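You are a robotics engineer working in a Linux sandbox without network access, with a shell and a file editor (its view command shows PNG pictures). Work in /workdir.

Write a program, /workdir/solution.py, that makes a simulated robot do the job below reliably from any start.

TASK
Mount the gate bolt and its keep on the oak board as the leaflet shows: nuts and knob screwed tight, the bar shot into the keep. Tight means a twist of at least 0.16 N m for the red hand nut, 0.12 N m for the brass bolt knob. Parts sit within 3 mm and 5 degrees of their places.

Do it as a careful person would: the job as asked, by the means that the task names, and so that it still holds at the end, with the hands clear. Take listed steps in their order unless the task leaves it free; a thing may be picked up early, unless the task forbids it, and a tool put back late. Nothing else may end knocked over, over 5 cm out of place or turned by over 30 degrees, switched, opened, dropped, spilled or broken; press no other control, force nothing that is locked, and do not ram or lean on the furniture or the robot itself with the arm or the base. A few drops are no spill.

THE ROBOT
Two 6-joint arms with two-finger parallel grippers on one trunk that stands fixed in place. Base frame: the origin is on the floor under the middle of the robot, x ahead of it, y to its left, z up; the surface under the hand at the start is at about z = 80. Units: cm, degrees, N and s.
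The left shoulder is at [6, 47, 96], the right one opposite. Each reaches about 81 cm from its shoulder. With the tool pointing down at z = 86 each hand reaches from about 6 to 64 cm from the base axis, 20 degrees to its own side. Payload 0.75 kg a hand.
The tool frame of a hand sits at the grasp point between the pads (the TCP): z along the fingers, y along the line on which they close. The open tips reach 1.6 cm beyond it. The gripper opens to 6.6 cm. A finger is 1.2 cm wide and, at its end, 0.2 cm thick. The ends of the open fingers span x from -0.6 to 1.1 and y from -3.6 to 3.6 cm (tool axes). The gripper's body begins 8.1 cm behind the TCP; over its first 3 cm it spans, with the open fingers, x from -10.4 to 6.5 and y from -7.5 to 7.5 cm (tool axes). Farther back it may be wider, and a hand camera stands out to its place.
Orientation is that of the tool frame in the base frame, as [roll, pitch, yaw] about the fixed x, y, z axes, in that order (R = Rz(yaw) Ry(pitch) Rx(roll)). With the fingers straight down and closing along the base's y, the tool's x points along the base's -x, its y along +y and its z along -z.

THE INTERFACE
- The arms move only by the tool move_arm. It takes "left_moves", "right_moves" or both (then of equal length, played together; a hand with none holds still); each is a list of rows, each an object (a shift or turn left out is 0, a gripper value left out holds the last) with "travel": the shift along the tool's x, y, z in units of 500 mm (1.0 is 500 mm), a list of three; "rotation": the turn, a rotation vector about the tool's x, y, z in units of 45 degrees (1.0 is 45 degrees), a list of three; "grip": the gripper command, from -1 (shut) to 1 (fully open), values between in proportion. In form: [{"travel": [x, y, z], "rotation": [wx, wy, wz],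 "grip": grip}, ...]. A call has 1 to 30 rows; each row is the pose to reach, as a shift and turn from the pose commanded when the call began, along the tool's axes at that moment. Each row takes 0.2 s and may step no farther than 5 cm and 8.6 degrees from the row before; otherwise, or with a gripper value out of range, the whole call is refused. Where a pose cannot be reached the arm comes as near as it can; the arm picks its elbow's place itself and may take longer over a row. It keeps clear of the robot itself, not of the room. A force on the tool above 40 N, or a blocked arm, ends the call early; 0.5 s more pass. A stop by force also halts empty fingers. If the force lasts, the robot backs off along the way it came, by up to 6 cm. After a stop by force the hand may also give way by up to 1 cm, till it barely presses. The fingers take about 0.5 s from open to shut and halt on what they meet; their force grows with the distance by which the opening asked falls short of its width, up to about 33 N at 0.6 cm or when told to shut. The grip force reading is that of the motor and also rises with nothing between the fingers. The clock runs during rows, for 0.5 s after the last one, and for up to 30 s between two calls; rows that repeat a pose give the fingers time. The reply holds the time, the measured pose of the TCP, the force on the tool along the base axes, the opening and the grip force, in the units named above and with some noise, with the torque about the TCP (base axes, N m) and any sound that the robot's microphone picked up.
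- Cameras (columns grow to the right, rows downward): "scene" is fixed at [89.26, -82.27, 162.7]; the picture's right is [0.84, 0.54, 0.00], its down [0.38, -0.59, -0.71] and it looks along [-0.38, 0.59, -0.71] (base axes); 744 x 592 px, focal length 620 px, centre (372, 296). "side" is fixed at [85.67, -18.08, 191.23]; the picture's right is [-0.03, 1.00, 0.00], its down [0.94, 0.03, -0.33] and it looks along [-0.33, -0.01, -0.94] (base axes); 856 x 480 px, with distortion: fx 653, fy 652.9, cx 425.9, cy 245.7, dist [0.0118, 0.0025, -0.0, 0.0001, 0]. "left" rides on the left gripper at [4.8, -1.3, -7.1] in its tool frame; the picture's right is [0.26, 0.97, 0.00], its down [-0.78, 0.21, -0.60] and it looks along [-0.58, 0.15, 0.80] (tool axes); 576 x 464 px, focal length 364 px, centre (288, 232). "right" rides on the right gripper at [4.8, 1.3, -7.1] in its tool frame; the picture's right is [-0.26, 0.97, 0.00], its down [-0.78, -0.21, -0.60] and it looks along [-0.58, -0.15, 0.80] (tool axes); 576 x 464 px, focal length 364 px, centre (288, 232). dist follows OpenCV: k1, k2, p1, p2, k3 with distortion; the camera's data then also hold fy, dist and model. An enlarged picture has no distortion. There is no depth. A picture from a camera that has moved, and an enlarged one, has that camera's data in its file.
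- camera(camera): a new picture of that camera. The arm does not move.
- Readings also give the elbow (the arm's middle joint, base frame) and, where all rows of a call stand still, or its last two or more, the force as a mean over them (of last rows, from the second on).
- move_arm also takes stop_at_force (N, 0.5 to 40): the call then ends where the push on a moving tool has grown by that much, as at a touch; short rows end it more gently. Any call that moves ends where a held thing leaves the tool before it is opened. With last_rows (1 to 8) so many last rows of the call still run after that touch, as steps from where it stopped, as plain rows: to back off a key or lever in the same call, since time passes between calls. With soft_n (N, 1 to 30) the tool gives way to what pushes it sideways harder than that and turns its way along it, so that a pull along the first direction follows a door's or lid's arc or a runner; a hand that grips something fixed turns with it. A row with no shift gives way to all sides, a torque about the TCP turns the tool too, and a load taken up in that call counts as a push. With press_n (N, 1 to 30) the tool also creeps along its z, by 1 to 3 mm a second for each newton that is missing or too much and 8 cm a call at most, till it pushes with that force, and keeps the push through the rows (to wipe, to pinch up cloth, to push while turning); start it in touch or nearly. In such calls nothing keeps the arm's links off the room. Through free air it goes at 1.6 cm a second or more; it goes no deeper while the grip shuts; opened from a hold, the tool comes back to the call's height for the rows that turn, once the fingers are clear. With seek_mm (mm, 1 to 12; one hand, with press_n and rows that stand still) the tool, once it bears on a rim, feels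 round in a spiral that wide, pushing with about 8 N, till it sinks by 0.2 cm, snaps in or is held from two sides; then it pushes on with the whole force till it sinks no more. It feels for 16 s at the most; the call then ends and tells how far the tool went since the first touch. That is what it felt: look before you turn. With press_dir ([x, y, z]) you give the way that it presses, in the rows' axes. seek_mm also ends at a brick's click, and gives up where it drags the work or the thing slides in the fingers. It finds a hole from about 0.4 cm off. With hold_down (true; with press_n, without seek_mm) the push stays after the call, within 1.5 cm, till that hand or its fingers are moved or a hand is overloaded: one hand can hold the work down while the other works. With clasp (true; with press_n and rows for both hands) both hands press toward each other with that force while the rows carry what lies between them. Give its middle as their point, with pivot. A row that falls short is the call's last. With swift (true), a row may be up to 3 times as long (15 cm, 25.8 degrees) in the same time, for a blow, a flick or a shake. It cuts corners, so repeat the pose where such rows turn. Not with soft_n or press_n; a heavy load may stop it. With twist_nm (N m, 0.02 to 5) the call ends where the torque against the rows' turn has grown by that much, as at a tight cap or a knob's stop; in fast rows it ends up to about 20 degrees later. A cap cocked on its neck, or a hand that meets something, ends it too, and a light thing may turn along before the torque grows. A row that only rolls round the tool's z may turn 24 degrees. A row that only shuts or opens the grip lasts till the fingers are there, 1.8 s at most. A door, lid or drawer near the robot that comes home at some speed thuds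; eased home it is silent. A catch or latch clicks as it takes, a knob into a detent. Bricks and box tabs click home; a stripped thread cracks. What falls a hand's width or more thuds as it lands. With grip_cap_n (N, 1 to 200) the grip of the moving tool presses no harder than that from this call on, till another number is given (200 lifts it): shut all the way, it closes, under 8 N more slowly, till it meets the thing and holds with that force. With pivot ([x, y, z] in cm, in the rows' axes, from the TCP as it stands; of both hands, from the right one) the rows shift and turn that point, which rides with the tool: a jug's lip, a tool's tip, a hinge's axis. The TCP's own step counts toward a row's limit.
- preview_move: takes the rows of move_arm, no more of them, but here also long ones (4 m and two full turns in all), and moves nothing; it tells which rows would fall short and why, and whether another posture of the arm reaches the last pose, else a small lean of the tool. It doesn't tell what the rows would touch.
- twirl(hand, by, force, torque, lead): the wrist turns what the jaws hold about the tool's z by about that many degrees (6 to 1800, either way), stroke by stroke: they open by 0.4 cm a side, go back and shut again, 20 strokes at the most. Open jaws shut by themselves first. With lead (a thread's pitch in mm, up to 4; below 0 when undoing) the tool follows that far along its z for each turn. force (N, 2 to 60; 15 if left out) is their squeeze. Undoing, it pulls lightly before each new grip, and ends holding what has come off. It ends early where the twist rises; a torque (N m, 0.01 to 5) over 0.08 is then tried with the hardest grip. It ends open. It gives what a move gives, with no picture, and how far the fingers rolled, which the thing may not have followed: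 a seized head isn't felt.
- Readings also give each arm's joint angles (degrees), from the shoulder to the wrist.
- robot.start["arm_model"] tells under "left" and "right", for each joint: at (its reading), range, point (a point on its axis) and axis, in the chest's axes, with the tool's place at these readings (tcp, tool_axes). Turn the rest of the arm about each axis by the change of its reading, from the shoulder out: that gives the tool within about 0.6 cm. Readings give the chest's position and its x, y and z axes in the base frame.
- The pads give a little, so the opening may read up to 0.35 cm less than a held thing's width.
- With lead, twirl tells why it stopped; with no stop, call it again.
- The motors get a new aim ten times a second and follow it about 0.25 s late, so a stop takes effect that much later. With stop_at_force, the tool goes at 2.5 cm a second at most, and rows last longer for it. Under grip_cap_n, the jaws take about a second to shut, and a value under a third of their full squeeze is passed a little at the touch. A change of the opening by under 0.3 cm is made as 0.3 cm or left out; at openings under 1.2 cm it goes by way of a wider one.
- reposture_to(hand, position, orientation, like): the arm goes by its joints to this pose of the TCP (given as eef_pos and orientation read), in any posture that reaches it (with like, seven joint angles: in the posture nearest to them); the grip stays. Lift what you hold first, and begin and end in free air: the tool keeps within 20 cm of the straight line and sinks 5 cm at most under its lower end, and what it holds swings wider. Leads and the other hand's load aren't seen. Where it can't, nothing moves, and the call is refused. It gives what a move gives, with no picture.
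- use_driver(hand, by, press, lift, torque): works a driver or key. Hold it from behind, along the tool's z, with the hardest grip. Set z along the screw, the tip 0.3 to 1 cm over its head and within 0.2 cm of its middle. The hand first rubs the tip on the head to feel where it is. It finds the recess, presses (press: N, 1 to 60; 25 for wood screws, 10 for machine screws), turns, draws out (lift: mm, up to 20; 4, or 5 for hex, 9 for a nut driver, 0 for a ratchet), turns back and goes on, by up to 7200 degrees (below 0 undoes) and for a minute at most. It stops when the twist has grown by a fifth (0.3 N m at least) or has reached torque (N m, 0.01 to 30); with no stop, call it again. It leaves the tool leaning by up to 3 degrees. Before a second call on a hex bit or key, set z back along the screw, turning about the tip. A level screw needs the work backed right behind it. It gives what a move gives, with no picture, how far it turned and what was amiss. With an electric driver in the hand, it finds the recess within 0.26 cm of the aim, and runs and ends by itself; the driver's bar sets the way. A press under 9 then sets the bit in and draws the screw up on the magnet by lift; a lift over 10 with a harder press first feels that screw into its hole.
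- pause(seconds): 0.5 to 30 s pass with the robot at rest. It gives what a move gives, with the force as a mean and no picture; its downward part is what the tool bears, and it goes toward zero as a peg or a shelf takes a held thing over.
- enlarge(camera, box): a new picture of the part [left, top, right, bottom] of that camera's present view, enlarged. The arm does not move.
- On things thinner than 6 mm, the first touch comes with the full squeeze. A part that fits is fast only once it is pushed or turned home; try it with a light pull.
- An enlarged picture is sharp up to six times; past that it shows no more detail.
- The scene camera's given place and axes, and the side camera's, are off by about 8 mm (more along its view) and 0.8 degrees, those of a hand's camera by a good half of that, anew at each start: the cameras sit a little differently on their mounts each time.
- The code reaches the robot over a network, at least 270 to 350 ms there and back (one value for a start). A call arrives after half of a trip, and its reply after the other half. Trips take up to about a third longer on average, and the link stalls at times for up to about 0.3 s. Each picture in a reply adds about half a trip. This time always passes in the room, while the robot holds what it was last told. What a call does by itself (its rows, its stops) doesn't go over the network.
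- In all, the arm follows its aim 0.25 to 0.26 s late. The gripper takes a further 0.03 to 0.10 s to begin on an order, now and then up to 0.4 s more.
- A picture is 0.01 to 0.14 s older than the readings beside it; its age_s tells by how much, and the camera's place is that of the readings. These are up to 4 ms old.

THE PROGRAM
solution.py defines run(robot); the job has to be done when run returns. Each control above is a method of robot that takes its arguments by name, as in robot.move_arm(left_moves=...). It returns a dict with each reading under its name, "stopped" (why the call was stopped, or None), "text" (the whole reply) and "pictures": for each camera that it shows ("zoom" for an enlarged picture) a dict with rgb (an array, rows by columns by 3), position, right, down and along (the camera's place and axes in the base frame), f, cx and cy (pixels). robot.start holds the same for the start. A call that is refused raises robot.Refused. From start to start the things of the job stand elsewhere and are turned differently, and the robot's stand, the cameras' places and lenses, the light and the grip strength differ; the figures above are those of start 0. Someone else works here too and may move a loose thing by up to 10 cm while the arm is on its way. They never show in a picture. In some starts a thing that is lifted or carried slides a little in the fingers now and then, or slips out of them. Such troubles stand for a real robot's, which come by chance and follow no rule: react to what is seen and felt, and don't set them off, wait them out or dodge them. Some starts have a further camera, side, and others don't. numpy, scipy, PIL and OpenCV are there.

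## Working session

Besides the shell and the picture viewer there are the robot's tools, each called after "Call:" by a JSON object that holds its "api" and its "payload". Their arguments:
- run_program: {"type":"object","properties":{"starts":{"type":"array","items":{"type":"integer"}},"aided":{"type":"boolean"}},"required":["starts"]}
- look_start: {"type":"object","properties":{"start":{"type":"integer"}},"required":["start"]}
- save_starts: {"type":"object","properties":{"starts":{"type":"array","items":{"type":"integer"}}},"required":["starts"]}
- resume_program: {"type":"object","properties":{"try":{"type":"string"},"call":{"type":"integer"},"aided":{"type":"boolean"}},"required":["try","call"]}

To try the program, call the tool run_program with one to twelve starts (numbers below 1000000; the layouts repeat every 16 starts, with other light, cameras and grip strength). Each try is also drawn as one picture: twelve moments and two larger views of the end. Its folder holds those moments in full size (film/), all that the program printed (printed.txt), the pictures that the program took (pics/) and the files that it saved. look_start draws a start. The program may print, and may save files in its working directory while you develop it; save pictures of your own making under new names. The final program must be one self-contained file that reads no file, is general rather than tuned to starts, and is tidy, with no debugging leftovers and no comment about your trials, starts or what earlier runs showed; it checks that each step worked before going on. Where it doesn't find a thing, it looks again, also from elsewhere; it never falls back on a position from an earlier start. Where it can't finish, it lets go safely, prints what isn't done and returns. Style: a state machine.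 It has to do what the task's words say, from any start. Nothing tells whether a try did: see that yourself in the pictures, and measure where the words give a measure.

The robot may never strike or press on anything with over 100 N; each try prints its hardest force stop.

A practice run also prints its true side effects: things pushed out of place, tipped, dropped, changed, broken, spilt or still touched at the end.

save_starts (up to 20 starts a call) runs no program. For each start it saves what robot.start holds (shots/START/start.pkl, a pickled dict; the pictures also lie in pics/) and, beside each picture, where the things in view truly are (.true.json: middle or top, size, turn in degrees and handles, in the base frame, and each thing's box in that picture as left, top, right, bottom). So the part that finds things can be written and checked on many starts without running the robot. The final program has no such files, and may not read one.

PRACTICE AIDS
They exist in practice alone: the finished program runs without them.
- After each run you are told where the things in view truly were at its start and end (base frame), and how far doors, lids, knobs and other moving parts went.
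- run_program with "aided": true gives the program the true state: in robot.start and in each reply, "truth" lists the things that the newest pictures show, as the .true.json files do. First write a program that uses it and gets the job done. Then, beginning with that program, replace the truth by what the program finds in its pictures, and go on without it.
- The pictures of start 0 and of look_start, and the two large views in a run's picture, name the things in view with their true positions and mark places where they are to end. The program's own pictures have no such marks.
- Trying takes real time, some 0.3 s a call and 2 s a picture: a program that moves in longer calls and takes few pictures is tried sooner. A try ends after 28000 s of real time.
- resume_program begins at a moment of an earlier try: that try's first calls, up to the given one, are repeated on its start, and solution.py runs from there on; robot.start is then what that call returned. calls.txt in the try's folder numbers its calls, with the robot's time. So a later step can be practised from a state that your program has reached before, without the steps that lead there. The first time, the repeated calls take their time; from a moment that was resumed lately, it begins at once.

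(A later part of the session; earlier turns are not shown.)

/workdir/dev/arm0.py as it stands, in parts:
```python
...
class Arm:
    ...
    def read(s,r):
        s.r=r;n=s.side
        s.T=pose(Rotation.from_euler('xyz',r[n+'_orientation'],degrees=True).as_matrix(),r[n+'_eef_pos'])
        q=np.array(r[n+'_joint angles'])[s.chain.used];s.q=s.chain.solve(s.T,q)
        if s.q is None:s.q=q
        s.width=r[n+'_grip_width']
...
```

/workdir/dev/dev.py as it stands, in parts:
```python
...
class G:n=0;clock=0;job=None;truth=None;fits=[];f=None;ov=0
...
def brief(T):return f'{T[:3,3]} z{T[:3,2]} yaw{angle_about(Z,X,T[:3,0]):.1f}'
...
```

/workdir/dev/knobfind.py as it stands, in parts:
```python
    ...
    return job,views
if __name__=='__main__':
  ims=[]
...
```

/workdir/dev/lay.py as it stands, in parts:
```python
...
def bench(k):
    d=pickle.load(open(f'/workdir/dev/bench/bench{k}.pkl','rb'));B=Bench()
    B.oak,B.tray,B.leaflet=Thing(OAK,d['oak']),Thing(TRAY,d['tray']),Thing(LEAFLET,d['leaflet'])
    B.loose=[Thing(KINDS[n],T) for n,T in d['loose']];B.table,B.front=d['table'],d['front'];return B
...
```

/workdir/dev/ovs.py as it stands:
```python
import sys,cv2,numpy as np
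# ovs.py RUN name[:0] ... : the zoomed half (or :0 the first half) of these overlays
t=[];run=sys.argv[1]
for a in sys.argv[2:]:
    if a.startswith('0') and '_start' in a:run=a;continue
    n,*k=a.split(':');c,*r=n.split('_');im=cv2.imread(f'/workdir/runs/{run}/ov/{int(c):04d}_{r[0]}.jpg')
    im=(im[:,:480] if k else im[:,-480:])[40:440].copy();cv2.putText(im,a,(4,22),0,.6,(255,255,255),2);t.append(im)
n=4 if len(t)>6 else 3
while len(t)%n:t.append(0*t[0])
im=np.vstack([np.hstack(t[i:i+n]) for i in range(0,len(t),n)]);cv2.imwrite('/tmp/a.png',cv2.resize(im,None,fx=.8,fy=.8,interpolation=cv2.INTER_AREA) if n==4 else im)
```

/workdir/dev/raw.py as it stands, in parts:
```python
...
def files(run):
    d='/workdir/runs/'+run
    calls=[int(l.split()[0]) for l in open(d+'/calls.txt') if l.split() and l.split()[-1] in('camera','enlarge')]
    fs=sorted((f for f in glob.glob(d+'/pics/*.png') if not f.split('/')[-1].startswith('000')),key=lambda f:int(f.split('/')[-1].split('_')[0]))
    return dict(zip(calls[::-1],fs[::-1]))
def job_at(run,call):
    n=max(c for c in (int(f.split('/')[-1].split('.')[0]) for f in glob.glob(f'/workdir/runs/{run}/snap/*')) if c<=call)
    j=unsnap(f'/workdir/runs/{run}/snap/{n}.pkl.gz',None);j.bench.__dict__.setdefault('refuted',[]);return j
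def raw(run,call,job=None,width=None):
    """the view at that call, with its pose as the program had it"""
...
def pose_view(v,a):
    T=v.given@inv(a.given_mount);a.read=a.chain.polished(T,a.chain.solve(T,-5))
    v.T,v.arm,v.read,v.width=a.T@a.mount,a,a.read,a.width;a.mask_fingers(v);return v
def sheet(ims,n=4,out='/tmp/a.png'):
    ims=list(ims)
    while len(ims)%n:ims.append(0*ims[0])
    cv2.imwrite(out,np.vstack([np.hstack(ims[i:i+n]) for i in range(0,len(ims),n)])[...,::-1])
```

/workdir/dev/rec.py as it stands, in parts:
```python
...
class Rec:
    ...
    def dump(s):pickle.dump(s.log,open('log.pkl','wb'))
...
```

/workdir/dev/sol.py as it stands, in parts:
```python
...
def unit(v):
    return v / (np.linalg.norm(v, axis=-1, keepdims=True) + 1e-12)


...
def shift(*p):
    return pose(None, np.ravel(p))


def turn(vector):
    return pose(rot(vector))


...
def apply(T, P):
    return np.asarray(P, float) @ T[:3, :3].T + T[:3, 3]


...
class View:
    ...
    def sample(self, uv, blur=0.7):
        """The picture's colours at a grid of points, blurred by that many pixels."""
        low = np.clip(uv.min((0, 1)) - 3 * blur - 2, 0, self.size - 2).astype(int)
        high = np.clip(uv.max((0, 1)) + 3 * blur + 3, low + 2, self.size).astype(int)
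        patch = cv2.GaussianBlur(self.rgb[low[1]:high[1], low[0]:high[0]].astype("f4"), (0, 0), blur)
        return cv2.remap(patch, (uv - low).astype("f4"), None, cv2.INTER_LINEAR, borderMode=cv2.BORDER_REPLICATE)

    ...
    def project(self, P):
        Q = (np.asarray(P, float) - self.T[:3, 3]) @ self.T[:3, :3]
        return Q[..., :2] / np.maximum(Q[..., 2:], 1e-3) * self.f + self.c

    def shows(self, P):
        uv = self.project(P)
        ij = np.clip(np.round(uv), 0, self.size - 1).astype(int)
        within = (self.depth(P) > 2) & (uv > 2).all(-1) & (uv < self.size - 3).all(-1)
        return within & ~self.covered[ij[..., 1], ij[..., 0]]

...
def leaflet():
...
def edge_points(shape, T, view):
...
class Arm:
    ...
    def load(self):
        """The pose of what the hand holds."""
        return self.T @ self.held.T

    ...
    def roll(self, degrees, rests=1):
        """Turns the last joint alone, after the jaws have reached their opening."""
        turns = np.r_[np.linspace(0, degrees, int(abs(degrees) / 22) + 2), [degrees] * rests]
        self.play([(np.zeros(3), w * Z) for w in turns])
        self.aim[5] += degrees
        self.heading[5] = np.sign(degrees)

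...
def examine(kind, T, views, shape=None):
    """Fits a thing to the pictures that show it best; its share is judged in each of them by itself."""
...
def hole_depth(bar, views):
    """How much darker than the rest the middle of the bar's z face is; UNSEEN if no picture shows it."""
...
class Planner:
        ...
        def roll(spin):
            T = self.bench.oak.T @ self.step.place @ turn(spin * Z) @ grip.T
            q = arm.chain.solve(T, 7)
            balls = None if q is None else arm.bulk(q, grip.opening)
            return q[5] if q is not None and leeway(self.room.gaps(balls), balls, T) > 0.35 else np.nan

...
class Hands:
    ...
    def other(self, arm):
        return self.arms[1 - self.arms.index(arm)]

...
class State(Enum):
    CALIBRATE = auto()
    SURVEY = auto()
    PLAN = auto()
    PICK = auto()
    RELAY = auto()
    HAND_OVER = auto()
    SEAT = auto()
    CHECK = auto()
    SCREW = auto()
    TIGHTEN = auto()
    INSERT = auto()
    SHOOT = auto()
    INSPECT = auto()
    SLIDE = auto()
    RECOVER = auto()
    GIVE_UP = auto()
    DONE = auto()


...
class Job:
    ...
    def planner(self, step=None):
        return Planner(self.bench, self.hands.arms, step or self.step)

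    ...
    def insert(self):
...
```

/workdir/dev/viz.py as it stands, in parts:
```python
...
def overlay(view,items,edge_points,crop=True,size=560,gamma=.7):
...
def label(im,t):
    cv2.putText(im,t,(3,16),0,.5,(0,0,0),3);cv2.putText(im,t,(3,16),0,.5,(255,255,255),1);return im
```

View /tmp/b.png

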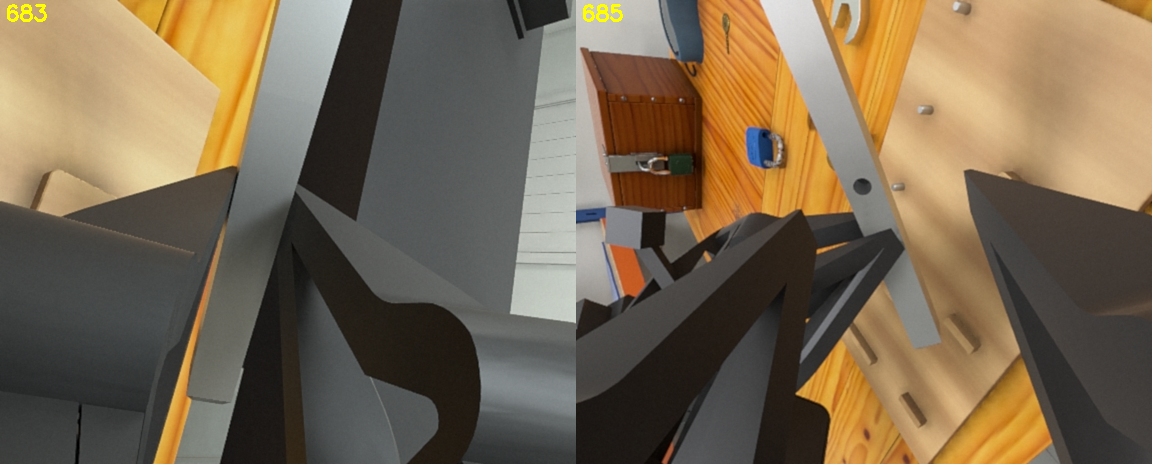

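View /tmp/a.png

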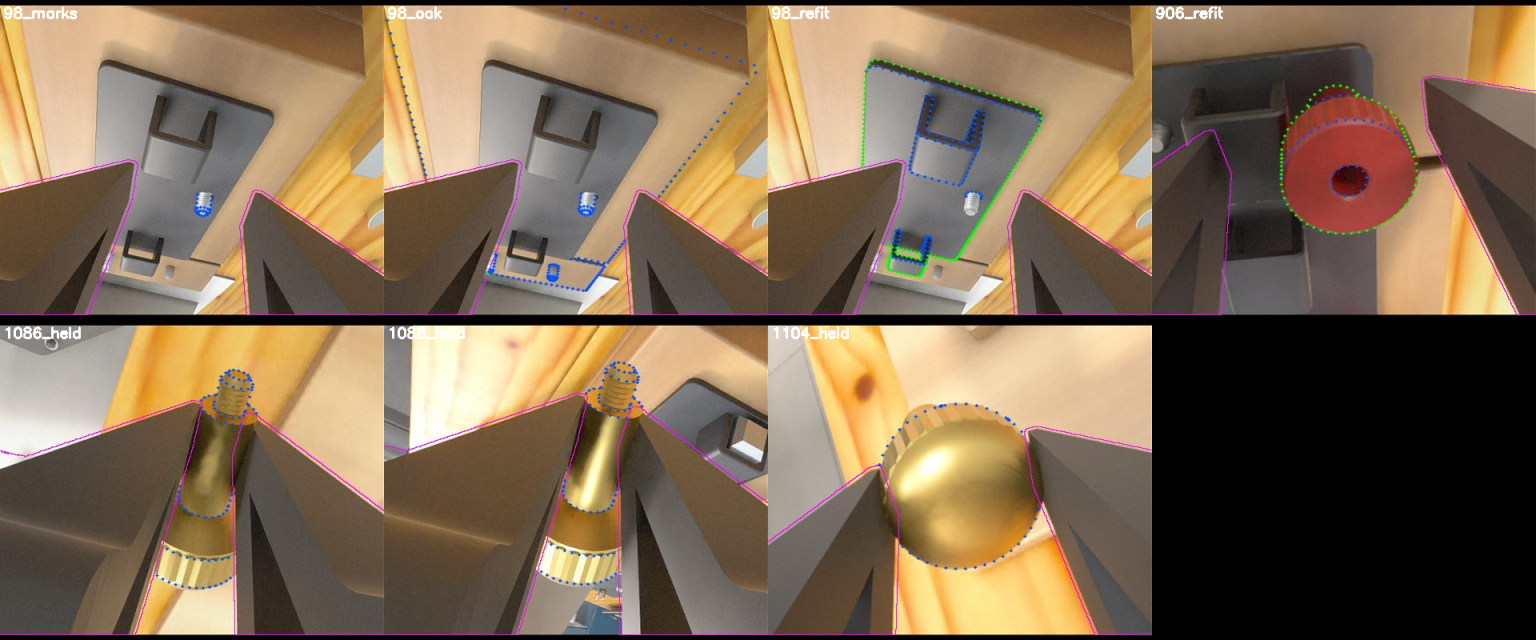

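```bash
cd /workdir && awk '$1>=900 && $1<=914' runs/038_start60/moves.txt; awk '$1>=806 && $1<=836' runs/038_start59/moves.txt | cut -c1-120; python dev/ovs.py 038_start59 801_refit:0 809_scenebar 815_scenebar 823_scenebar 827_scenebar 835_scenebar; cat dev/src/40_calib.py | sed -n 40,90p
```

```text
900 1730.9 r rows1 p[41.25, -15.42, 87.41] F[-5.0, -3.3, 0.1] M[0.16, -0.09, -0.04] w2.3 f19.0
901 1733.3 r rows10 p[41.44, -15.43, 87.42] F[-0.6, -1.0, 2.0] M[0.01, -0.25, -0.08] w2.3 f19.0
902 1734.7 r rows1 p[41.45, -15.41, 87.42] F[2.8, 1.1, 0.3] M[-0.12, 0.19, -0.01] w4.0 f0.1
904 1737.7 r rows4 p[41.71, -15.89, 87.4] F[0.1, -1.7, 7.7] M[-0.27, -0.11, -0.01] w4.0 f0.0
907 1742.1 r rows5 p[40.91, -15.16, 87.78] F[5.1, 5.3, -2.3] M[-0.21, 0.1, -0.03] w4.0 f0.0
908 1743.8 r rows4 p[40.72, -15.3, 87.85] F[-1.3, -1.3, -0.8] M[0.07, -0.21, 0.0] w4.0 f0.1
909 1745.5 r rows4 p[41.1, -14.95, 88.44] F[-3.5, -2.0, -2.7] M[-0.02, 0.1, -0.05] w4.0 f0.0
910 1747.2 r rows4 p[41.0, -15.11, 88.46] F[-2.4, -2.5, -2.1] M[0.1, -0.1, -0.04] w4.0 f0.1
911 1748.9 r rows4 p[41.1, -15.25, 88.51] F[-2.8, -2.2, -3.0] M[0.16, -0.16, -0.04] w4.0 f0.1
912 1750.6 r rows4 p[41.2, -15.22, 88.74] F[-5.1, -3.0, -1.2] M[0.11, -0.02, -0.06] w4.0 f0.0
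913 1751.9 r rows1 p[41.24, -15.23, 88.76] F[-3.1, -2.5, -1.1] M[0.0, 0.09, -0.04] w0.0 f26.1
914 1753.3 r rows1 p[41.28, -15.23, 88.77] F[-3.4, -2.2, -2.1] M[0.01, 0.05, -0.01] w1.01 f0.0
806 1690.8 r rows1 p[37.5, -7.11, 85.54] F[3.7, 4.2, 3.3] M[-0.23, 0.24, -0.02] w1.25 f32.5
808 1695.2 r rows5 p[37.59, -7.58, 85.68] F[11.3, 14.4, -4.7] M[-0.38, 0.21, 0.05] w1.25 f33.4
810 1698.0 r rows4 p[37.48, -7.65, 85.69] F[7.1, 9.5, -7.4] M[0.11, 0.08, 0.06] w1.25 f33.2
811 1699.6 r rows4 p[37.49, -7.65, 85.7] F[8.9, 13.8, -5.8] M[-0.15, 0.12, 0.03] w1.25 f33.0
812 1701.5 r rows4 p[37.44, -7.8, 85.71] F[4.5, 7.0, -8.2] M[0.07, 0.05, 0.01] w1.25 f33.0
813 1703.2 r rows4 p[37.55, -7.81, 85.72] F[5.6, 8.4, -5.5] M[-0.43, 0.11, 0.04] w1.25 f33.3
814 1706.5 r rows12 p[37.48, -9.01, 85.7] F[10.4, 16.4, -6.2] M[-0.37, 0.08, 0.0] w1.25 f32.6
816 1709.8 r rows6 p[37.82, -8.56, 85.7] F[-9.6, -14.8, -2.2] M[0.01, -0.21, -0.03] w1.25 f32.9
818 1712.6 r rows4 p[37.84, -8.53, 85.69] F[-6.3, -6.9, -1.5] M[-0.43, -0.07, -0.04] w1.25 f32.6
819 1714.3 r rows4 p[37.85, -8.52, 85.69] F[-7.9, -9.5, -2.3] M[-0.22, -0.11, -0.08] w1.25 f33.2
820 1716.0 r rows4 p[37.87, -8.51, 85.69] F[-4.5, -6.4, -2.6] M[-0.39, -0.08, -0.1] w1.25 f32.9
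821 1717.7 r rows4 p[37.87, -8.51, 85.68] F[-5.4, -9.6, -2.3] M[-0.15, -0.23, -0.13] w1.25 f33.1
822 1720.5 r rows9 p[37.22, -8.72, 85.77] F[8.7, 16.3, -6.3] M[-0.36, 0.01, 0.03] w1.25 f32.7
824 1723.6 r rows5 p[37.11, -8.2, 85.69] F[-5.3, -8.8, -3.1] M[-0.09, 0.12, -0.11] w1.25 f33.1
826 1727.6 r rows10 p[36.47, -8.55, 85.85] F[9.2, 16.1, -6.5] M[-0.37, 0.06, 0.05] w1.25 f32.8
828 1730.7 r rows5 p[37.02, -8.24, 85.69] F[-8.1, -13.0, -3.9] M[0.26, -0.16, 0.11] w1.25 f32.5
830 1733.5 r rows4 p[37.18, -8.22, 85.79] F[-5.0, -8.1, -3.5] M[-0.4, -0.04, 0.25] w1.25 f33.0
831 1735.2 r rows4 p[37.23, -8.21, 85.79] F[-5.2, -5.7, -3.0] M[-0.4, -0.03, 0.19] w1.25 f33.1
832 1737.0 r rows4 p[37.32, -8.19, 85.8] F[-4.8, -6.8, -3.8] M[-0.44, -0.02, 0.24] w1.25 f32.3
833 1738.7 r rows4 p[37.35, -8.2, 85.82] F[-7.7, -8.4, -6.4] M[0.33, -0.25, 0.15] w1.25 f32.7
834 1742.0 r rows10 p[36.88, -8.67, 85.87] F[9.5, 16.4, -6.0] M[-0.43, 0.1, 0.09] w1.25 f33.3
836 1745.4 r rows7 p[36.94, -7.37, 85.76] F[-8.2, -12.2, -3.1] M[0.32, -0.22, 0.07] w1.25 f33.4
        xy = np.array([spot.pt for spot in spots]).reshape(-1, 2) / scale + low
        rays = (np.c_[xy, np.full(len(xy), TABLE)] - view.T[:3, 3]) @ view.T[:3, :3]
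        found.append((xy, rays / rays[:, 2:], codes))
    matches = []
    for i, j in itertools.combinations(range(len(views)), 2):
        (xy1, rays1, codes1), (xy2, rays2, codes2) = found[i], found[j]
        if min(len(xy1), len(xy2)) < 10:
            continue
        pairs = [(m.queryIdx, m.trainIdx) for m, second in cv2.BFMatcher().knnMatch(codes1, codes2, k=2)
                 if m.distance < 0.85 * second.distance and np.linalg.norm(xy1[m.queryIdx] - xy2[m.trainIdx]) < 8]
        if len(pairs) >= 10:
            a, b = np.array(pairs).T
            agree = np.flatnonzero(cv2.findHomography(xy1[a], xy2[b], cv2.RANSAC, 0.12)[1])
            if len(agree) >= 10:
                matches += [(i, j, *rays1[a[k]], *rays2[b[k]]) for k in agree[::1 + len(agree) // 30]]
    return np.array(matches).reshape(-1, 8)


def measure_joints(arms, views):
    """Finds the joints' offsets that bring all pictures of the table into agreement."""
    matches = table_matches(views)
    first, second = matches[:, :2].T.astype(int)
    sigma = np.r_[np.tile([0.7, 1.0, 1.0, 2.5, 2.5, 2.0], len(arms)),
                  np.tile([0.1, 0.15, 0.15, 0.3, 0.3, 0.3], len(views))]

    def cameras(x):
        offsets, play = np.split(x.reshape(-1, 6), [len(arms)])
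        return np.array([view.arm.chain.forward(view.read + offsets[arms.index(view.arm)] + extra) @ view.arm.mount
                         for view, extra in zip(views, play)])

    def misfit(x):
        C = cameras(x)
        d = np.einsum("nij,nj->ni", C[first, :3, :3], matches[:, 2:5])
        P = C[first, :3, 3] + d * ((TABLE - C[first, 2, 3]) / d[:, 2])[:, None]
        Q = np.einsum("nji,nj->ni", C[second, :3, :3], P - C[second, :3, 3])
        return ((Q[:, :2] / Q[:, 2:] - matches[:, 5:7]) * views[0].f).ravel()

    x = np.zeros(len(sigma))
    for tolerance in (30, 10, 4, 2, 1, 1):
        r = misfit(x)
        J = np.stack([(misfit(x + 1e-3 * e) - r) / 1e-3 for e in np.eye(len(x))], 1)
        w = 1 / (1 + (r / tolerance) ** 2)
        x -= np.linalg.solve(J.T @ (J * w[:, None]) + np.diag(sigma ** -2), J.T @ (w * r) + x / sigma ** 2)
    for arm, offsets in zip(arms, x.reshape(-1, 6)):
        arm.offsets = offsets.copy()
    for view, T in zip(views, cameras(x)):
        view.T = T
    good = np.abs(misfit(x)).reshape(-1, 2).max(1) < 1.5
    return [sum(views[i].arm is arm or views[j].arm is arm for i, j in zip(first[good], second[good]))
            for arm in arms]
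```

View /tmp/a.png

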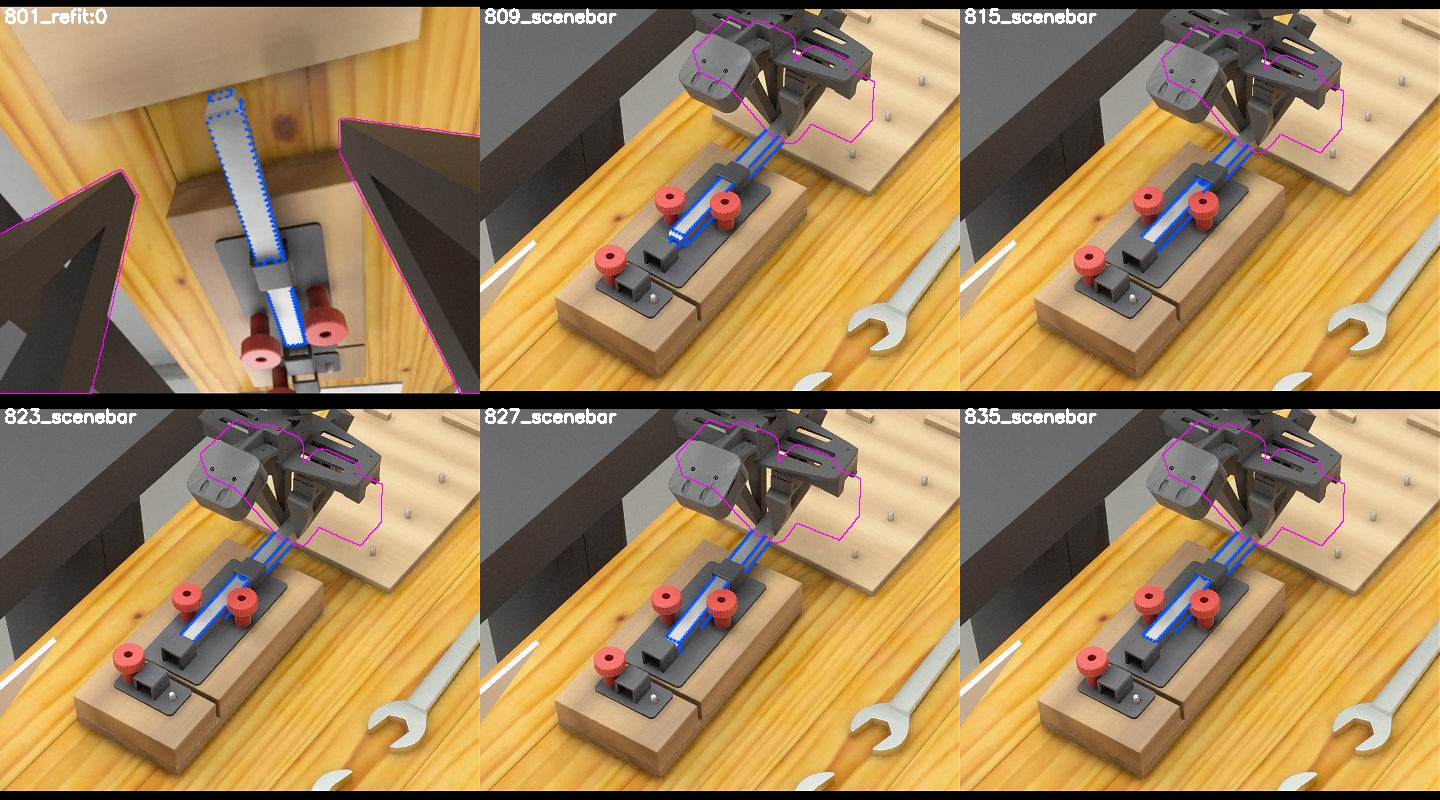

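```bash
cd /workdir && cat > dev/leads.py <<'E'
import sys,numpy as np
np.set_printoptions(precision=2,suppress=True,linewidth=200)
L=np.loadtxt(f'/workdir/runs/{sys.argv[1]}/lead.txt')
for l in L[(L[:,0]>=int(sys.argv[2]))&(L[:,0]<=int(sys.argv[3]))]:
    print(int(l[0]),'L' if l[2] else '-','lead',l[4:9],'head',l[10:15].astype(int),'step',l[16:21],'miss',l[22:27])
E
python dev/leads.py 038_start60 897 913; python dev/leads.py 038_start59 802 836; sed -n 900,906p runs/038_start60/calls.txt
```

```text
897 L lead [-0.41 -0.83 -2.29  1.8   1.97] head [ 1 -1 -1  1  1] step [ 1.33 -1.08 -0.56  0.29  1.38] miss [-0.08  0.15 -0.34  0.15  0.54]
898 - lead [-0.71  0.67 -1.94  1.86  1.35] head [-1  1  1  1 -1] step [-0.08  0.76  0.28  0.14 -0.69] miss [-0.09 -0.02 -0.47  0.17  0.04]
899 L lead [-0.5   0.35 -2.11  1.52  1.54] head [-1  1 -1  1 -1] step [-0.02  0.   -0.45  0.    0.01] miss [ 0.13 -0.32 -0.08 -0.34  0.21]
901 - lead [0. 0. 0. 0. 0.] head [0 0 0 0 0] step [-0.39  0.27 -0.32  0.14 -0.18] miss [-0.18  0.06  0.05 -0.03 -0.3 ]
907 - lead [ 0.05 -1.49 -0.56  0.36 -0.05] head [ 1 -1  1 -1  1] step [ 0.85 -0.5   0.04 -0.09  0.12] miss [-0.07 -0.59  0.94 -1.15 -1.54]
908 L lead [-0.07 -0.89 -0.55  0.01  0.23] head [-1 -1  1 -1 -1] step [-0.21 -0.04  0.   -0.81 -0.33] miss [ 0.05  0.01  0.01 -1.48 -1.08]
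909 L lead [-0.21 -0.92 -1.06  0.16  0.06] head [-1 -1 -1 -1 -1] step [-0.18 -0.04 -0.21 -0.96 -0.72] miss [-0.12 -0.03  0.99 -1.14 -1.12]
910 L lead [-0.25 -0.93 -0.9   0.01  0.32] head [-1 -1  1 -1 -1] step [-0.18  0.    0.35 -1.   -0.15] miss [-0.07 -0.01  0.39 -1.08 -0.75]
911 L lead [-0.17 -0.95 -0.83  0.01  0.2 ] head [-1 -1  1 -1 -1] step [-0.14  0.    0.23 -0.93 -0.5 ] miss [ 0.05 -0.02  0.36 -0.88 -0.76]
912 L lead [-0.15 -0.91 -0.48 -0.03 -0.07] head [-1 -1  1 -1 -1] step [-0.02  0.    0.23 -0.71 -0.56] miss [ 0.04  0.05  0.62 -0.72 -0.91]
803 L lead [ 0.24 -0.21 -0.21 -0.14 -0.13] head [ 1  1  1 -1 -1] step [ 0.1   1.5   2.32 -0.11 -3.67] miss [ 0.05 -0.01  0.13  0.09 -0.24]
804 - lead [ 0.06 -0.26 -0.16 -0.03 -0.11] head [ 1  1  1  1 -1] step [ 0.05  0.53  0.76  0.08 -1.41] miss [-0.15 -0.06  0.15 -0.02 -0.18]
805 L lead [ 0.02 -0.45 -0.17 -0.46 -0.06] head [ 1  1  1 -1 -1] step [ 0.    0.    0.   -0.39  0.  ] miss [-0.05 -0.19 -0.01 -0.25  0.04]
808 - lead [-0.32 -2.34 -0.3   0.17  0.11] head [-1 -1  1  1 -1] step [-0.83 -1.42  2.14  0.55 -1.33] miss [-0.3  -0.2   0.23  0.24  0.03]
810 L lead [-0.16 -2.18 -0.71 -0.38  0.48] head [-1 -1  1 -1  1] step [-0.12  0.    0.1  -0.13  0.22] miss [-0.17  0.16 -0.18 -0.13  0.21]
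811 L lead [-0.29 -2.19 -0.47 -0.46  0.46] head [-1 -1  1 -1  1] step [-0.17  0.    0.08 -0.15  0.01] miss [-0.16 -0.01  0.1  -0.15 -0.02]
812 L lead [-0.42 -2.15 -0.53 -0.3   0.11] head [-1 -1  1 -1  1] step [-0.17  0.    0.09 -0.13 -0.  ] miss [-0.18  0.04  0.02  0.04 -0.35]
813 L lead [-0.46 -2.13 -0.55  0.03 -0.14] head [-1 -1  1  1 -1] step [-0.17  0.    0.    0.1  -0.43] miss [-0.09  0.03 -0.02  0.18 -0.24]
814 - lead [-0.96 -2.57  0.13 -0.01 -0.13] head [-1 -1  1  1 -1] step [-1.49 -2.55  4.52  0.49 -2.24] miss [-0.53 -0.44  0.66  0.08 -0.21]
816 - lead [ 0.52 -0.62 -1.26  0.44 -0.15] head [ 1  1 -1  1  1] step [ 0.68  1.08 -2.27  0.64  0.61] miss [ 0.71 -0.08 -0.17  0.52 -0.42]
818 L lead [-0.   -0.69 -1.12  0.08 -0.23] head [ 1  1 -1  1 -1] step [ 0.14  0.   -0.14  0.31 -0.27] miss [ 0.19 -0.07 -0.02  0.16 -0.3 ]
819 L lead [ 0.1  -0.72 -1.2   0.22 -0.16] head [ 1  1 -1  1 -1] step [ 0.15  0.   -0.15  0.26 -0.17] miss [ 0.15 -0.03 -0.1   0.26 -0.19]
820 L lead [ 0.22 -0.76 -1.2   0.29 -0.19] head [ 1  1 -1  1 -1] step [ 0.16  0.   -0.15  0.26 -0.15] miss [ 0.17 -0.04 -0.07  0.27 -0.19]
821 L lead [ 0.36 -0.72 -1.38  0.3  -0.01] head [ 1  1 -1  1 -1] step [ 0.16  0.   -0.14  0.28 -0.13] miss [ 0.19  0.05 -0.23  0.21 -0.  ]
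822 - lead [-0.85 -2.63  0.1  -0.25 -0.27] head [-1 -1  1  1 -1] step [-0.75 -2.09  3.41  0.32 -1.89] miss [-0.91 -0.5   0.74 -0.38 -0.24]
824 - lead [ 0.64 -0.65 -1.25  0.09 -0.01] head [ 1  1 -1 -1  1] step [ 1.11  0.97 -1.82 -0.62  1.06] miss [ 0.34 -0.12 -0.05  0.15 -0.18]
826 - lead [-1.15 -2.32 -0.21 -0.36  0.28] head [-1 -1  1  1 -1] step [-1.13 -2.21  3.71  0.16 -1.84] miss [-1.21 -0.19  0.43 -0.5   0.31]
828 - lead [ 0.57 -0.65 -1.25  0.17  0.07] head [ 1  1 -1 -1  1] step [ 0.25  1.71 -2.97 -0.46  1.85] miss [ 0.27 -0.12 -0.05  0.23 -0.1 ]
830 L lead [ 0.01 -0.67 -1.2   0.08 -0.22] head [-1  1 -1 -1 -1] step [-0.22  0.   -0.23  0.   -0.17] miss [-0.05 -0.01  0.01 -0.09 -0.19]
831 L lead [-0.02 -0.7  -1.2   0.11 -0.13] head [-1  1 -1  1 -1] step [-0.13  0.   -0.07  0.06 -0.12] miss [-0.06 -0.03 -0.01 -0.02 -0.09]
832 L lead [ 0.   -0.79 -1.07  0.07 -0.14] head [-1  1 -1  1 -1] step [-0.09  0.   -0.07  0.04 -0.02] miss [ 0.01 -0.09  0.12 -0.06 -0.06]
833 L lead [-0.   -0.81 -1.   -0.12  0.13] head [-1  1 -1 -1  1] step [-0.03  0.    0.   -0.03  0.1 ] miss [ 0.01 -0.02  0.07 -0.05  0.03]
834 - lead [-1.09 -2.21 -0.34 -0.28  0.57] head [-1 -1  1 -1 -1] step [-1.05 -1.93  3.5  -0.05 -1.51] miss [-1.08 -0.07  0.27 -0.2   0.65]
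836 L lead [ 0.66 -0.51 -1.21  0.08  0.12] head [ 1  1 -1 -1  1] step [ 1.58  3.   -5.14 -0.58  3.34] miss [ 0.42  0.03 -0.04  0.17  0.  ]
900 1730.9 s move_arm
901 1733.3 s move_arm
902 1734.7 s move_arm
903 1735.8 s reposture_to
904 1737.7 s move_arm
905 1738.0 s camera
906 1738.6 s enlarge
```

```bash
cd /workdir && python dev/leads.py 038_start60 590 900 | awk 'NR%7==0' | cut -c1-50 | head -30; grep -n "reposture" runs/038_start60/calls.txt | tr '\n' ' '; grep "wind" runs/038_start60/trace.txt | cut -c1-50 | sed -n '18,24p;45,50p'
```

```text
606 - lead [-0.33  0.11 -0.9   0.55  0.38] head [-
627 - lead [ 0.14 -1.95 -0.61  0.78  0.28] head [ 
644 L lead [ 0.02 -1.44 -1.12  0.5   0.54] head [ 
666 L lead [-0.06 -1.52 -0.84  0.42  0.68] head [ 
678 L lead [-0.2  -1.23 -1.07  0.7   0.82] head [-
696 - lead [-0.29  0.18 -1.1   0.98  0.79] head [-
717 - lead [ 0.04 -1.62 -0.67  0.96  0.47] head [ 
735 - lead [-0.24  0.34 -0.99  0.91  0.64] head [-
756 - lead [ 0.06 -1.63 -0.69  1.05  0.55] head [ 
768 - lead [-0.28  0.27 -1.17  1.22  1.03] head [-
780 L lead [-0.4  -1.51 -1.22  1.18  0.63] head [-
802 - lead [-0.17 -1.1  -1.45  1.25  1.2 ] head [ 
819 L lead [-0.19 -1.11 -1.52  1.43  1.09] head [ 
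837 - lead [-0.42  0.95 -1.84  1.44  1.62] head [-
858 - lead [-0.18 -1.22 -1.43  1.52  1.06] head [ 
875 L lead [-0.24 -1.15 -1.6   1.65  0.85] head [ 
887 L lead [-0.6   0.48 -1.96  1.83  1.33] head [-
899 L lead [-0.5   0.35 -2.11  1.52  1.54] head [-
317:317 642.5 s reposture_to 477:477 992.6 s reposture_to 903:903 1735.8 s reposture_to 981:981 1894.0 s reposture_to 1317:1317 2606.7 s reposture_to [555 1136s] wind False 45 twist -0.021 q5 -3
[562 1148s] wind False 45 twist 0.059 q5 -3
[569 1160s] wind False 50 twist 0.064 q5 -2
[576 1172s] wind False 50 twist 0.032 q5 -2
[583 1184s] wind False 50 twist -0.002 q5 -2
[590 1197s] wind False 50 twist -0.003 q5 -2
[598 1211s] wind False 50 twist 0.018 q5 -2
[771 1506s] wind False 45 twist 0.051 q5 -6
[782 1525s] wind False 45 twist 0.049 q5 -6
[790 1540s] wind False 55 twist 0.075 q5 -1
[797 1552s] wind False 55 twist 0.078 q5 -1
[805 1566s] wind False 55 twist 0.031 q5 -1
[813 1580s] wind False 55 twist 0.031 q5 -1
```

```bash
cd /workdir && cat > /tmp/x.py <<'E'
import sys;sys.path.insert(0,'/workdir/dev')
from raw import *
j=job_at('038_start60',620);print(j.step.name,brief(j.bench.leaflet.T),brief(j.bench.oak.T))
for a in j.hands.arms:print(a.side,j.planner().arc(a,SCREWING[NUT]))
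import glob
for r in sorted(glob.glob('runs/038_*')):
    j=job_at(r[5:],60);print(r,brief(j.bench.leaflet.T) if j.bench.leaflet else None,j.bench.oak.T[:2,3])
E
python /tmp/x.py; for r in runs/038_*; do echo $r $(grep " wind" $r/trace.txt | wc -l); done
```

```text
nut 3 [ 41.86 -44.17  80.08] z[ 0.02 -0.    1.  ] yaw-94.6 [43.31 -9.33 83.34] z[-0.01  0.    1.  ] yaw-86.3
right (-180, -230)
left (0, -5)
runs/038_start48 [ 38.67 -52.28  80.  ] z[0.01 0.01 1.  ] yaw-93.0 [ 40.6  -14.61]
runs/038_start53 [ 36.48 -69.5   79.85] z[0. 0. 1.] yaw-90.7 [ 40.14 -30.62]
runs/038_start55 [ 34.19 -49.16  80.33] z[ 0.01 -0.01  1.  ] yaw-94.9 [35.46 -9.69]
runs/038_start59 [ 39.17 -63.35  80.11] z[0.01 0.01 1.  ] yaw-92.0 [ 41.59 -20.17]
runs/038_start60 [ 42.41 -44.53  79.91] z[0.01 0.   1.  ] yaw-94.5 [ 45.45 -10.49]
runs/038_start61 [ 45.06 -68.64  79.97] z[0. 0. 1.] yaw-90.7 [ 45.05 -25.35]
runs/038_start62 [ 44.56 -67.46  80.01] z[0. 0. 1.] yaw-89.3 [ 44.83 -29.79]
runs/038_start63 [ 37.7 -57.3  80.1] z[0.01 0.01 1.  ] yaw-90.5 [ 40.41 -15.1 ]
runs/038_start48 35
runs/038_start53 32
runs/038_start55 32
runs/038_start59 34
runs/038_start60 70
runs/038_start61 21
runs/038_start62 25
runs/038_start63 29
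```

```bash
cd /workdir && cat > dev/bardata.py <<'E'
"""collects hand pictures of the bar with the pose the program expected"""
import sys;sys.path.insert(0,'/workdir/dev')
from raw import *
import re
out=[]
for r in sorted(glob.glob('runs/03[4-9]_*')+glob.glob('runs/04*')):
    run=r[5:]
    if not os.path.exists(r+'/trace.txt'):continue
    L=open(r+'/trace.txt').read().split('\n');F=files(run)
    st=[(int(m[1]),m[2]) for l in L if (m:=re.match(r'\[(\d+) .*===== (\w+) bar',l))]
    for (n,s),(n2,_) in zip(st,st[1:]+[(st[-1][0]+30,0)] if st else []):
        if s not in('PICK','HAND_OVER','INSERT'):continue
        try:j=job_at(run,n)
        except Exception as e:print(run,n,repr(e));continue
        pics=sorted(c for c in F if n<c<=n2)
        def V(c,a):
            v=pose_view(raw(run,c,j),a);v.arm=None;v.colours={};return v
        a=j.arm
        try:
            if s=='PICK':
                vs=[V(c,a) for c in pics[:3]];d=dict(T=j.choice.thing.T,views=vs[:2],pick=j.choice.T)
            elif s=='HAND_OVER':
                b=j.hands.other(a);v0=V(pics[0],a);G0=a.T;v1=V(pics[1],b);d=dict(T=G0@a.held.T,held=a.held.T,tool=G0,views=[v0,v1],more=[(c,) for c in pics[2:]])
            else:
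                v0=V(pics[2],a);d=dict(T=a.load,held=a.held.T,tool=a.T,views=[v0])
            out.append(dict(run=run,n=n,state=s,pics=pics,mount=a.mount,side=a.side,**d))
        except Exception as e:print(run,n,s,repr(e))
pickle.dump(out,open('/tmp/bardata.pkl','wb'))
import collections;print(collections.Counter(d['state'] for d in out))
E
python dev/bardata.py; cat dev/viz.py | head -40
```

```text
037_start49 540 INSERT IndexError('list index out of range')
038_start61 580 INSERT IndexError('list index out of range')
Counter({'PICK': 32, 'INSERT': 15, 'HAND_OVER': 5})
import numpy as np,cv2
def overlay(view,items,edge_points,crop=True,size=560,gamma=.7):
    pts=[edge_points(s,T,view) for s,T in items]
    uv=np.vstack([p[1] for p in pts]);kind=np.concatenate([p[3] for p in pts])
    if crop and len(uv):
        c=(uv.min(0)+uv.max(0))/2;h=(uv.max(0)-uv.min(0)).max()/2*1.12+6
    else: c=view.size/2;h=view.size.max()/2
    k=size/2/h
    M=np.array([[k,0,size/2-k*c[0]],[0,k,size/2-k*c[1]]])
    im=cv2.warpAffine((255*(view.rgb/255.)**gamma).astype('u1'),M,(size,size),flags=cv2.INTER_CUBIC)
    if view.covered is not None:
        m=cv2.warpAffine(view.covered.astype('u1'),M,(size,size));im[cv2.morphologyEx(m,cv2.MORPH_GRADIENT,np.ones((2,2)))>0]=(255,0,255)
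    for p,kd in zip(uv,kind):
        q=M@[*p,1];cv2.circle(im,(int(q[0]*16),int(q[1]*16)),20,(0,255,0) if kd else (0,80,255),-1,cv2.LINE_AA,4)
    return im
def label(im,t):
    cv2.putText(im,t,(3,16),0,.5,(0,0,0),3);cv2.putText(im,t,(3,16),0,.5,(255,255,255),1);return im
```

```bash
cd /workdir && cat > dev/bartest.py <<'E'
import sys;sys.path.insert(0,'/workdir/dev')
from raw import *
G.fits=None
D=pickle.load(open('/tmp/bardata.pkl','rb'))
def hole_in(bar,view):
    x,y=np.meshgrid(np.linspace(-3.5,3.5,71),np.linspace(-0.7,0.7,15))
    face=apply(bar,np.stack([x,y,np.full(x.shape,0.65)],-1))
    light=cv2.blur(view.sample(view.project(face))[...,1],(2,2))+10
    rim=np.min([np.roll(light,np.round(5*rot(a*Z)[0,:2]).astype(int),(0,1)) for a in range(0,360,45)],0)
    c=((1-light/rim)*view.shows(face))[5:10,5:-5]
    i=np.unravel_index(c.argmax(),c.shape)
    return c[i],x[0,5+i[1]]
def along(T,views,sigma,spans,shape=BAR.shape):
    res=[]
    for x in (0,-1,1,-2,2):
        A,share=fit([(shape,v) for v in views],T@shift(x,0,0),sigma,spans)
        w=sum(edge_points(shape,A,v)[4].sum() for v in views)
        res.append((A,(share-0.45)*w-0.7*abs(x),share,x))
    return res
if __name__=='__main__':
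    ims=[]
    for d in D:
        if d['state']=='INSERT':continue
        v=d['views'][d['state']=='HAND_OVER'];T=d['T']
        if d['state']=='HAND_OVER':T=max((T@turn(r*X) for r in (0,90,180,270)),key=lambda A:A[:3,2]@unit(v.T[:3,3]-A[:3,3]))
        T1,s1=examine(BAR,T,[v])
        res=along(T,[v],BAR.sigma,[1,.7,.5,.35,.25]);T2,_,s2,x=max(res,key=lambda r:r[1])
        T2=max((T2@turn(r*X) for r in (0,90,180,270)),key=lambda A:A[:3,2]@unit(v.T[:3,3]-A[:3,3]))
        c,hx=hole_in(T2,v)
        print(d['run'],d['n'],d['state'][0],f'old {s1:.2f} {(inv(T)@T1)[:3,3]} new {s2:.2f} x{x} {(inv(T)@T2)[:3,3]} hole old {hole_depth(T1,[v]):.2f} new {c:.2f} at {hx:.1f}')
        ims.append(label(overlay(v,[(BAR.detailed,T2)],edge_points,crop=False,size=250),f"{d['run'][1:3]}_{d['run'][9:]} {d['n']} {c:.2f}"))
    sheet(ims,8)
E
python dev/bartest.py
```

```text
037_start49 525 P old 0.80 [-0.02 -0.15  0.12] new 0.83 x0 [-0.02 -0.15  0.12] hole old 0.48 new 0.54 at -0.1
037_start49 587 P old 0.86 [-0.35  0.21  0.16] new 0.89 x0 [-0.35  0.21  0.16] hole old 0.52 new 0.55 at 0.0
037_start50 684 P old 0.81 [-0.34  0.06 -0.13] new 0.81 x0 [-0.34  0.06 -0.13] hole old 0.15 new 0.00 at 2.2
037_start50 705 P old 0.76 [ 0.6   1.6  -0.78] new 0.76 x0 [ 0.6   1.6  -0.78] hole old 0.15 new -0.00 at -3.0
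037_start50 709 P old 0.85 [-0.28 -1.22  0.23] new 0.86 x0 [-0.28 -1.22  0.23] hole old 0.15 new -0.00 at -3.0
037_start50 711 P old 0.83 [ 0.01  0.08 -0.01] new 0.83 x0 [ 0.01  0.08 -0.01] hole old 0.15 new 0.00 at -3.0
037_start50 722 H old 0.19 [0.23 0.15 0.24] new 0.23 x-1 [-0.09  0.15  0.61] hole old 0.15 new 0.12 at -0.8
037_start51 729 P old 0.88 [0.03 0.01 0.43] new 0.89 x0 [0.03 0.01 0.43] hole old 0.70 new 0.71 at -0.1
037_start51 747 P old 0.77 [-0.43 -0.19  0.36] new 0.79 x0 [-0.43 -0.19  0.36] hole old 0.49 new 0.51 at 0.2
037_start54 589 P old 0.73 [ 1.37  0.37 -0.89] new 0.74 x0 [ 1.37  0.37 -0.89] hole old 0.58 new 0.60 at -0.5
037_start54 593 P old 0.76 [-0.86 -0.14  0.67] new 0.78 x1 [-0.78 -0.14  0.66] hole old 0.52 new 0.53 at -0.4
037_start57 562 P old 0.94 [0.11 0.29 0.07] new 0.94 x0 [0.11 0.29 0.07] hole old 0.15 new -0.00 at 1.0
037_start58 640 P old 0.76 [ 1.34  0.21 -0.99] new 0.76 x0 [ 1.34  0.21 -0.99] hole old 0.67 new 0.68 at -0.4
037_start58 644 P old 0.76 [-0.2  -0.04  0.24] new 0.77 x0 [-0.2  -0.04  0.24] hole old 0.66 new 0.67 at -0.4
037_start58 700 P old 0.76 [ 1.18  0.23 -0.94] new 0.76 x0 [ 1.18  0.23 -0.94] hole old 0.70 new 0.72 at -0.3
037_start58 702 P old 0.76 [ 0.17  0.02 -0.01] new 0.77 x0 [ 0.17  0.02 -0.01] hole old 0.66 new 0.66 at -0.5
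038_start48 608 P old 0.95 [-0.01  0.28 -0.23] new 0.95 x0 [-0.01  0.28 -0.23] hole old 0.72 new 0.76 at 0.1
038_start53 554 P old 0.86 [0.31 0.13 0.15] new 0.87 x0 [0.31 0.13 0.15] hole old 0.50 new 0.53 at 0.0
038_start55 583 P old 0.93 [ 0.14  0.03 -0.29] new 0.93 x0 [ 0.14  0.03 -0.29] hole old 0.15 new -0.03 at 3.0
038_start55 602 P old 0.74 [-0.9  -0.34 -0.36] new 0.74 x0 [-0.9  -0.34 -0.36] hole old 0.15 new 0.02 at 2.9
038_start55 617 H old 0.67 [ 0.85 -0.17  0.64] new 0.67 x0 [ 0.85 -0.17  0.64] hole old 0.03 new 0.01 at 1.4
038_start55 699 P old 0.90 [-0.37 -0.26  0.41] new 0.92 x0 [-0.37 -0.26  0.41] hole old 0.55 new 0.62 at 0.0
038_start59 668 P old 0.82 [0.07 0.32 0.24] new 0.81 x0 [0.07 0.32 0.24] hole old 0.15 new 0.00 at -1.1
038_start59 681 H old 0.18 [ 0.96 -0.31 -1.46] new 0.21 x-2 [-3.48 -0.09 -1.25] hole old 0.02 new 0.23 at -1.1
038_start59 737 P old 0.81 [-0.15  0.33  0.1 ] new 0.82 x0 [-0.15  0.33  0.1 ] hole old 0.15 new 0.00 at -2.0
038_start59 752 H old 0.65 [-0.04  0.11  0.16] new 0.66 x1 [0.07 0.11 0.18] hole old 0.56 new 0.59 at -0.1
038_start60 990 P old 0.94 [0.4  0.44 0.26] new 0.96 x0 [0.4  0.44 0.26] hole old 0.66 new 0.70 at 0.0
038_start61 462 P old 0.87 [-0.33  0.05 -0.43] new 0.87 x0 [-0.33  0.05 -0.43] hole old 0.67 new 0.71 at 0.2
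038_start61 482 P old 0.84 [-0.7   0.02 -0.22] new 0.84 x0 [-0.7   0.02 -0.22] hole old 0.18 new 0.23 at 0.4
038_start61 566 P old 0.69 [-0.68 -0.12  0.11] new 0.70 x1 [-0.53 -0.11  0.14] hole old 0.49 new 0.54 at 0.4
038_start62 571 P old 0.84 [-0.84  0.01 -0.77] new 0.83 x0 [-0.84  0.01 -0.77] hole old 0.72 new 0.73 at 0.2
038_start62 591 P old 0.67 [-2.02  0.88 -1.32] new 0.76 x2 [ 0.05  0.82 -1.25] hole old 0.02 new 0.00 at -2.6
038_start62 594 P old 0.58 [-0.36  0.36  0.07] new 0.85 x2 [2.55 0.37 0.07] hole old 0.15 new -0.00 at -1.2
038_start62 611 P old 0.77 [ 1.93 -0.03 -0.44] new 0.77 x-1 [ 1.89 -0.05 -0.44] hole old 0.15 new 0.00 at 0.9
038_start62 614 P old 0.85 [ 1.12 -0.11 -0.04] new 0.85 x1 [ 1.12 -0.11 -0.04] hole old 0.15 new 0.00 at 0.0
038_start62 626 H old 0.61 [-0.66  0.04  0.22] new 0.72 x1 [ 1.37 -0.    0.29] hole old 0.01 new 0.03 at 1.4
038_start63 506 P old 0.93 [-0.02  0.31  0.  ] new 0.94 x0 [-0.02  0.31  0.  ] hole old 0.62 new 0.66 at 0.2
```

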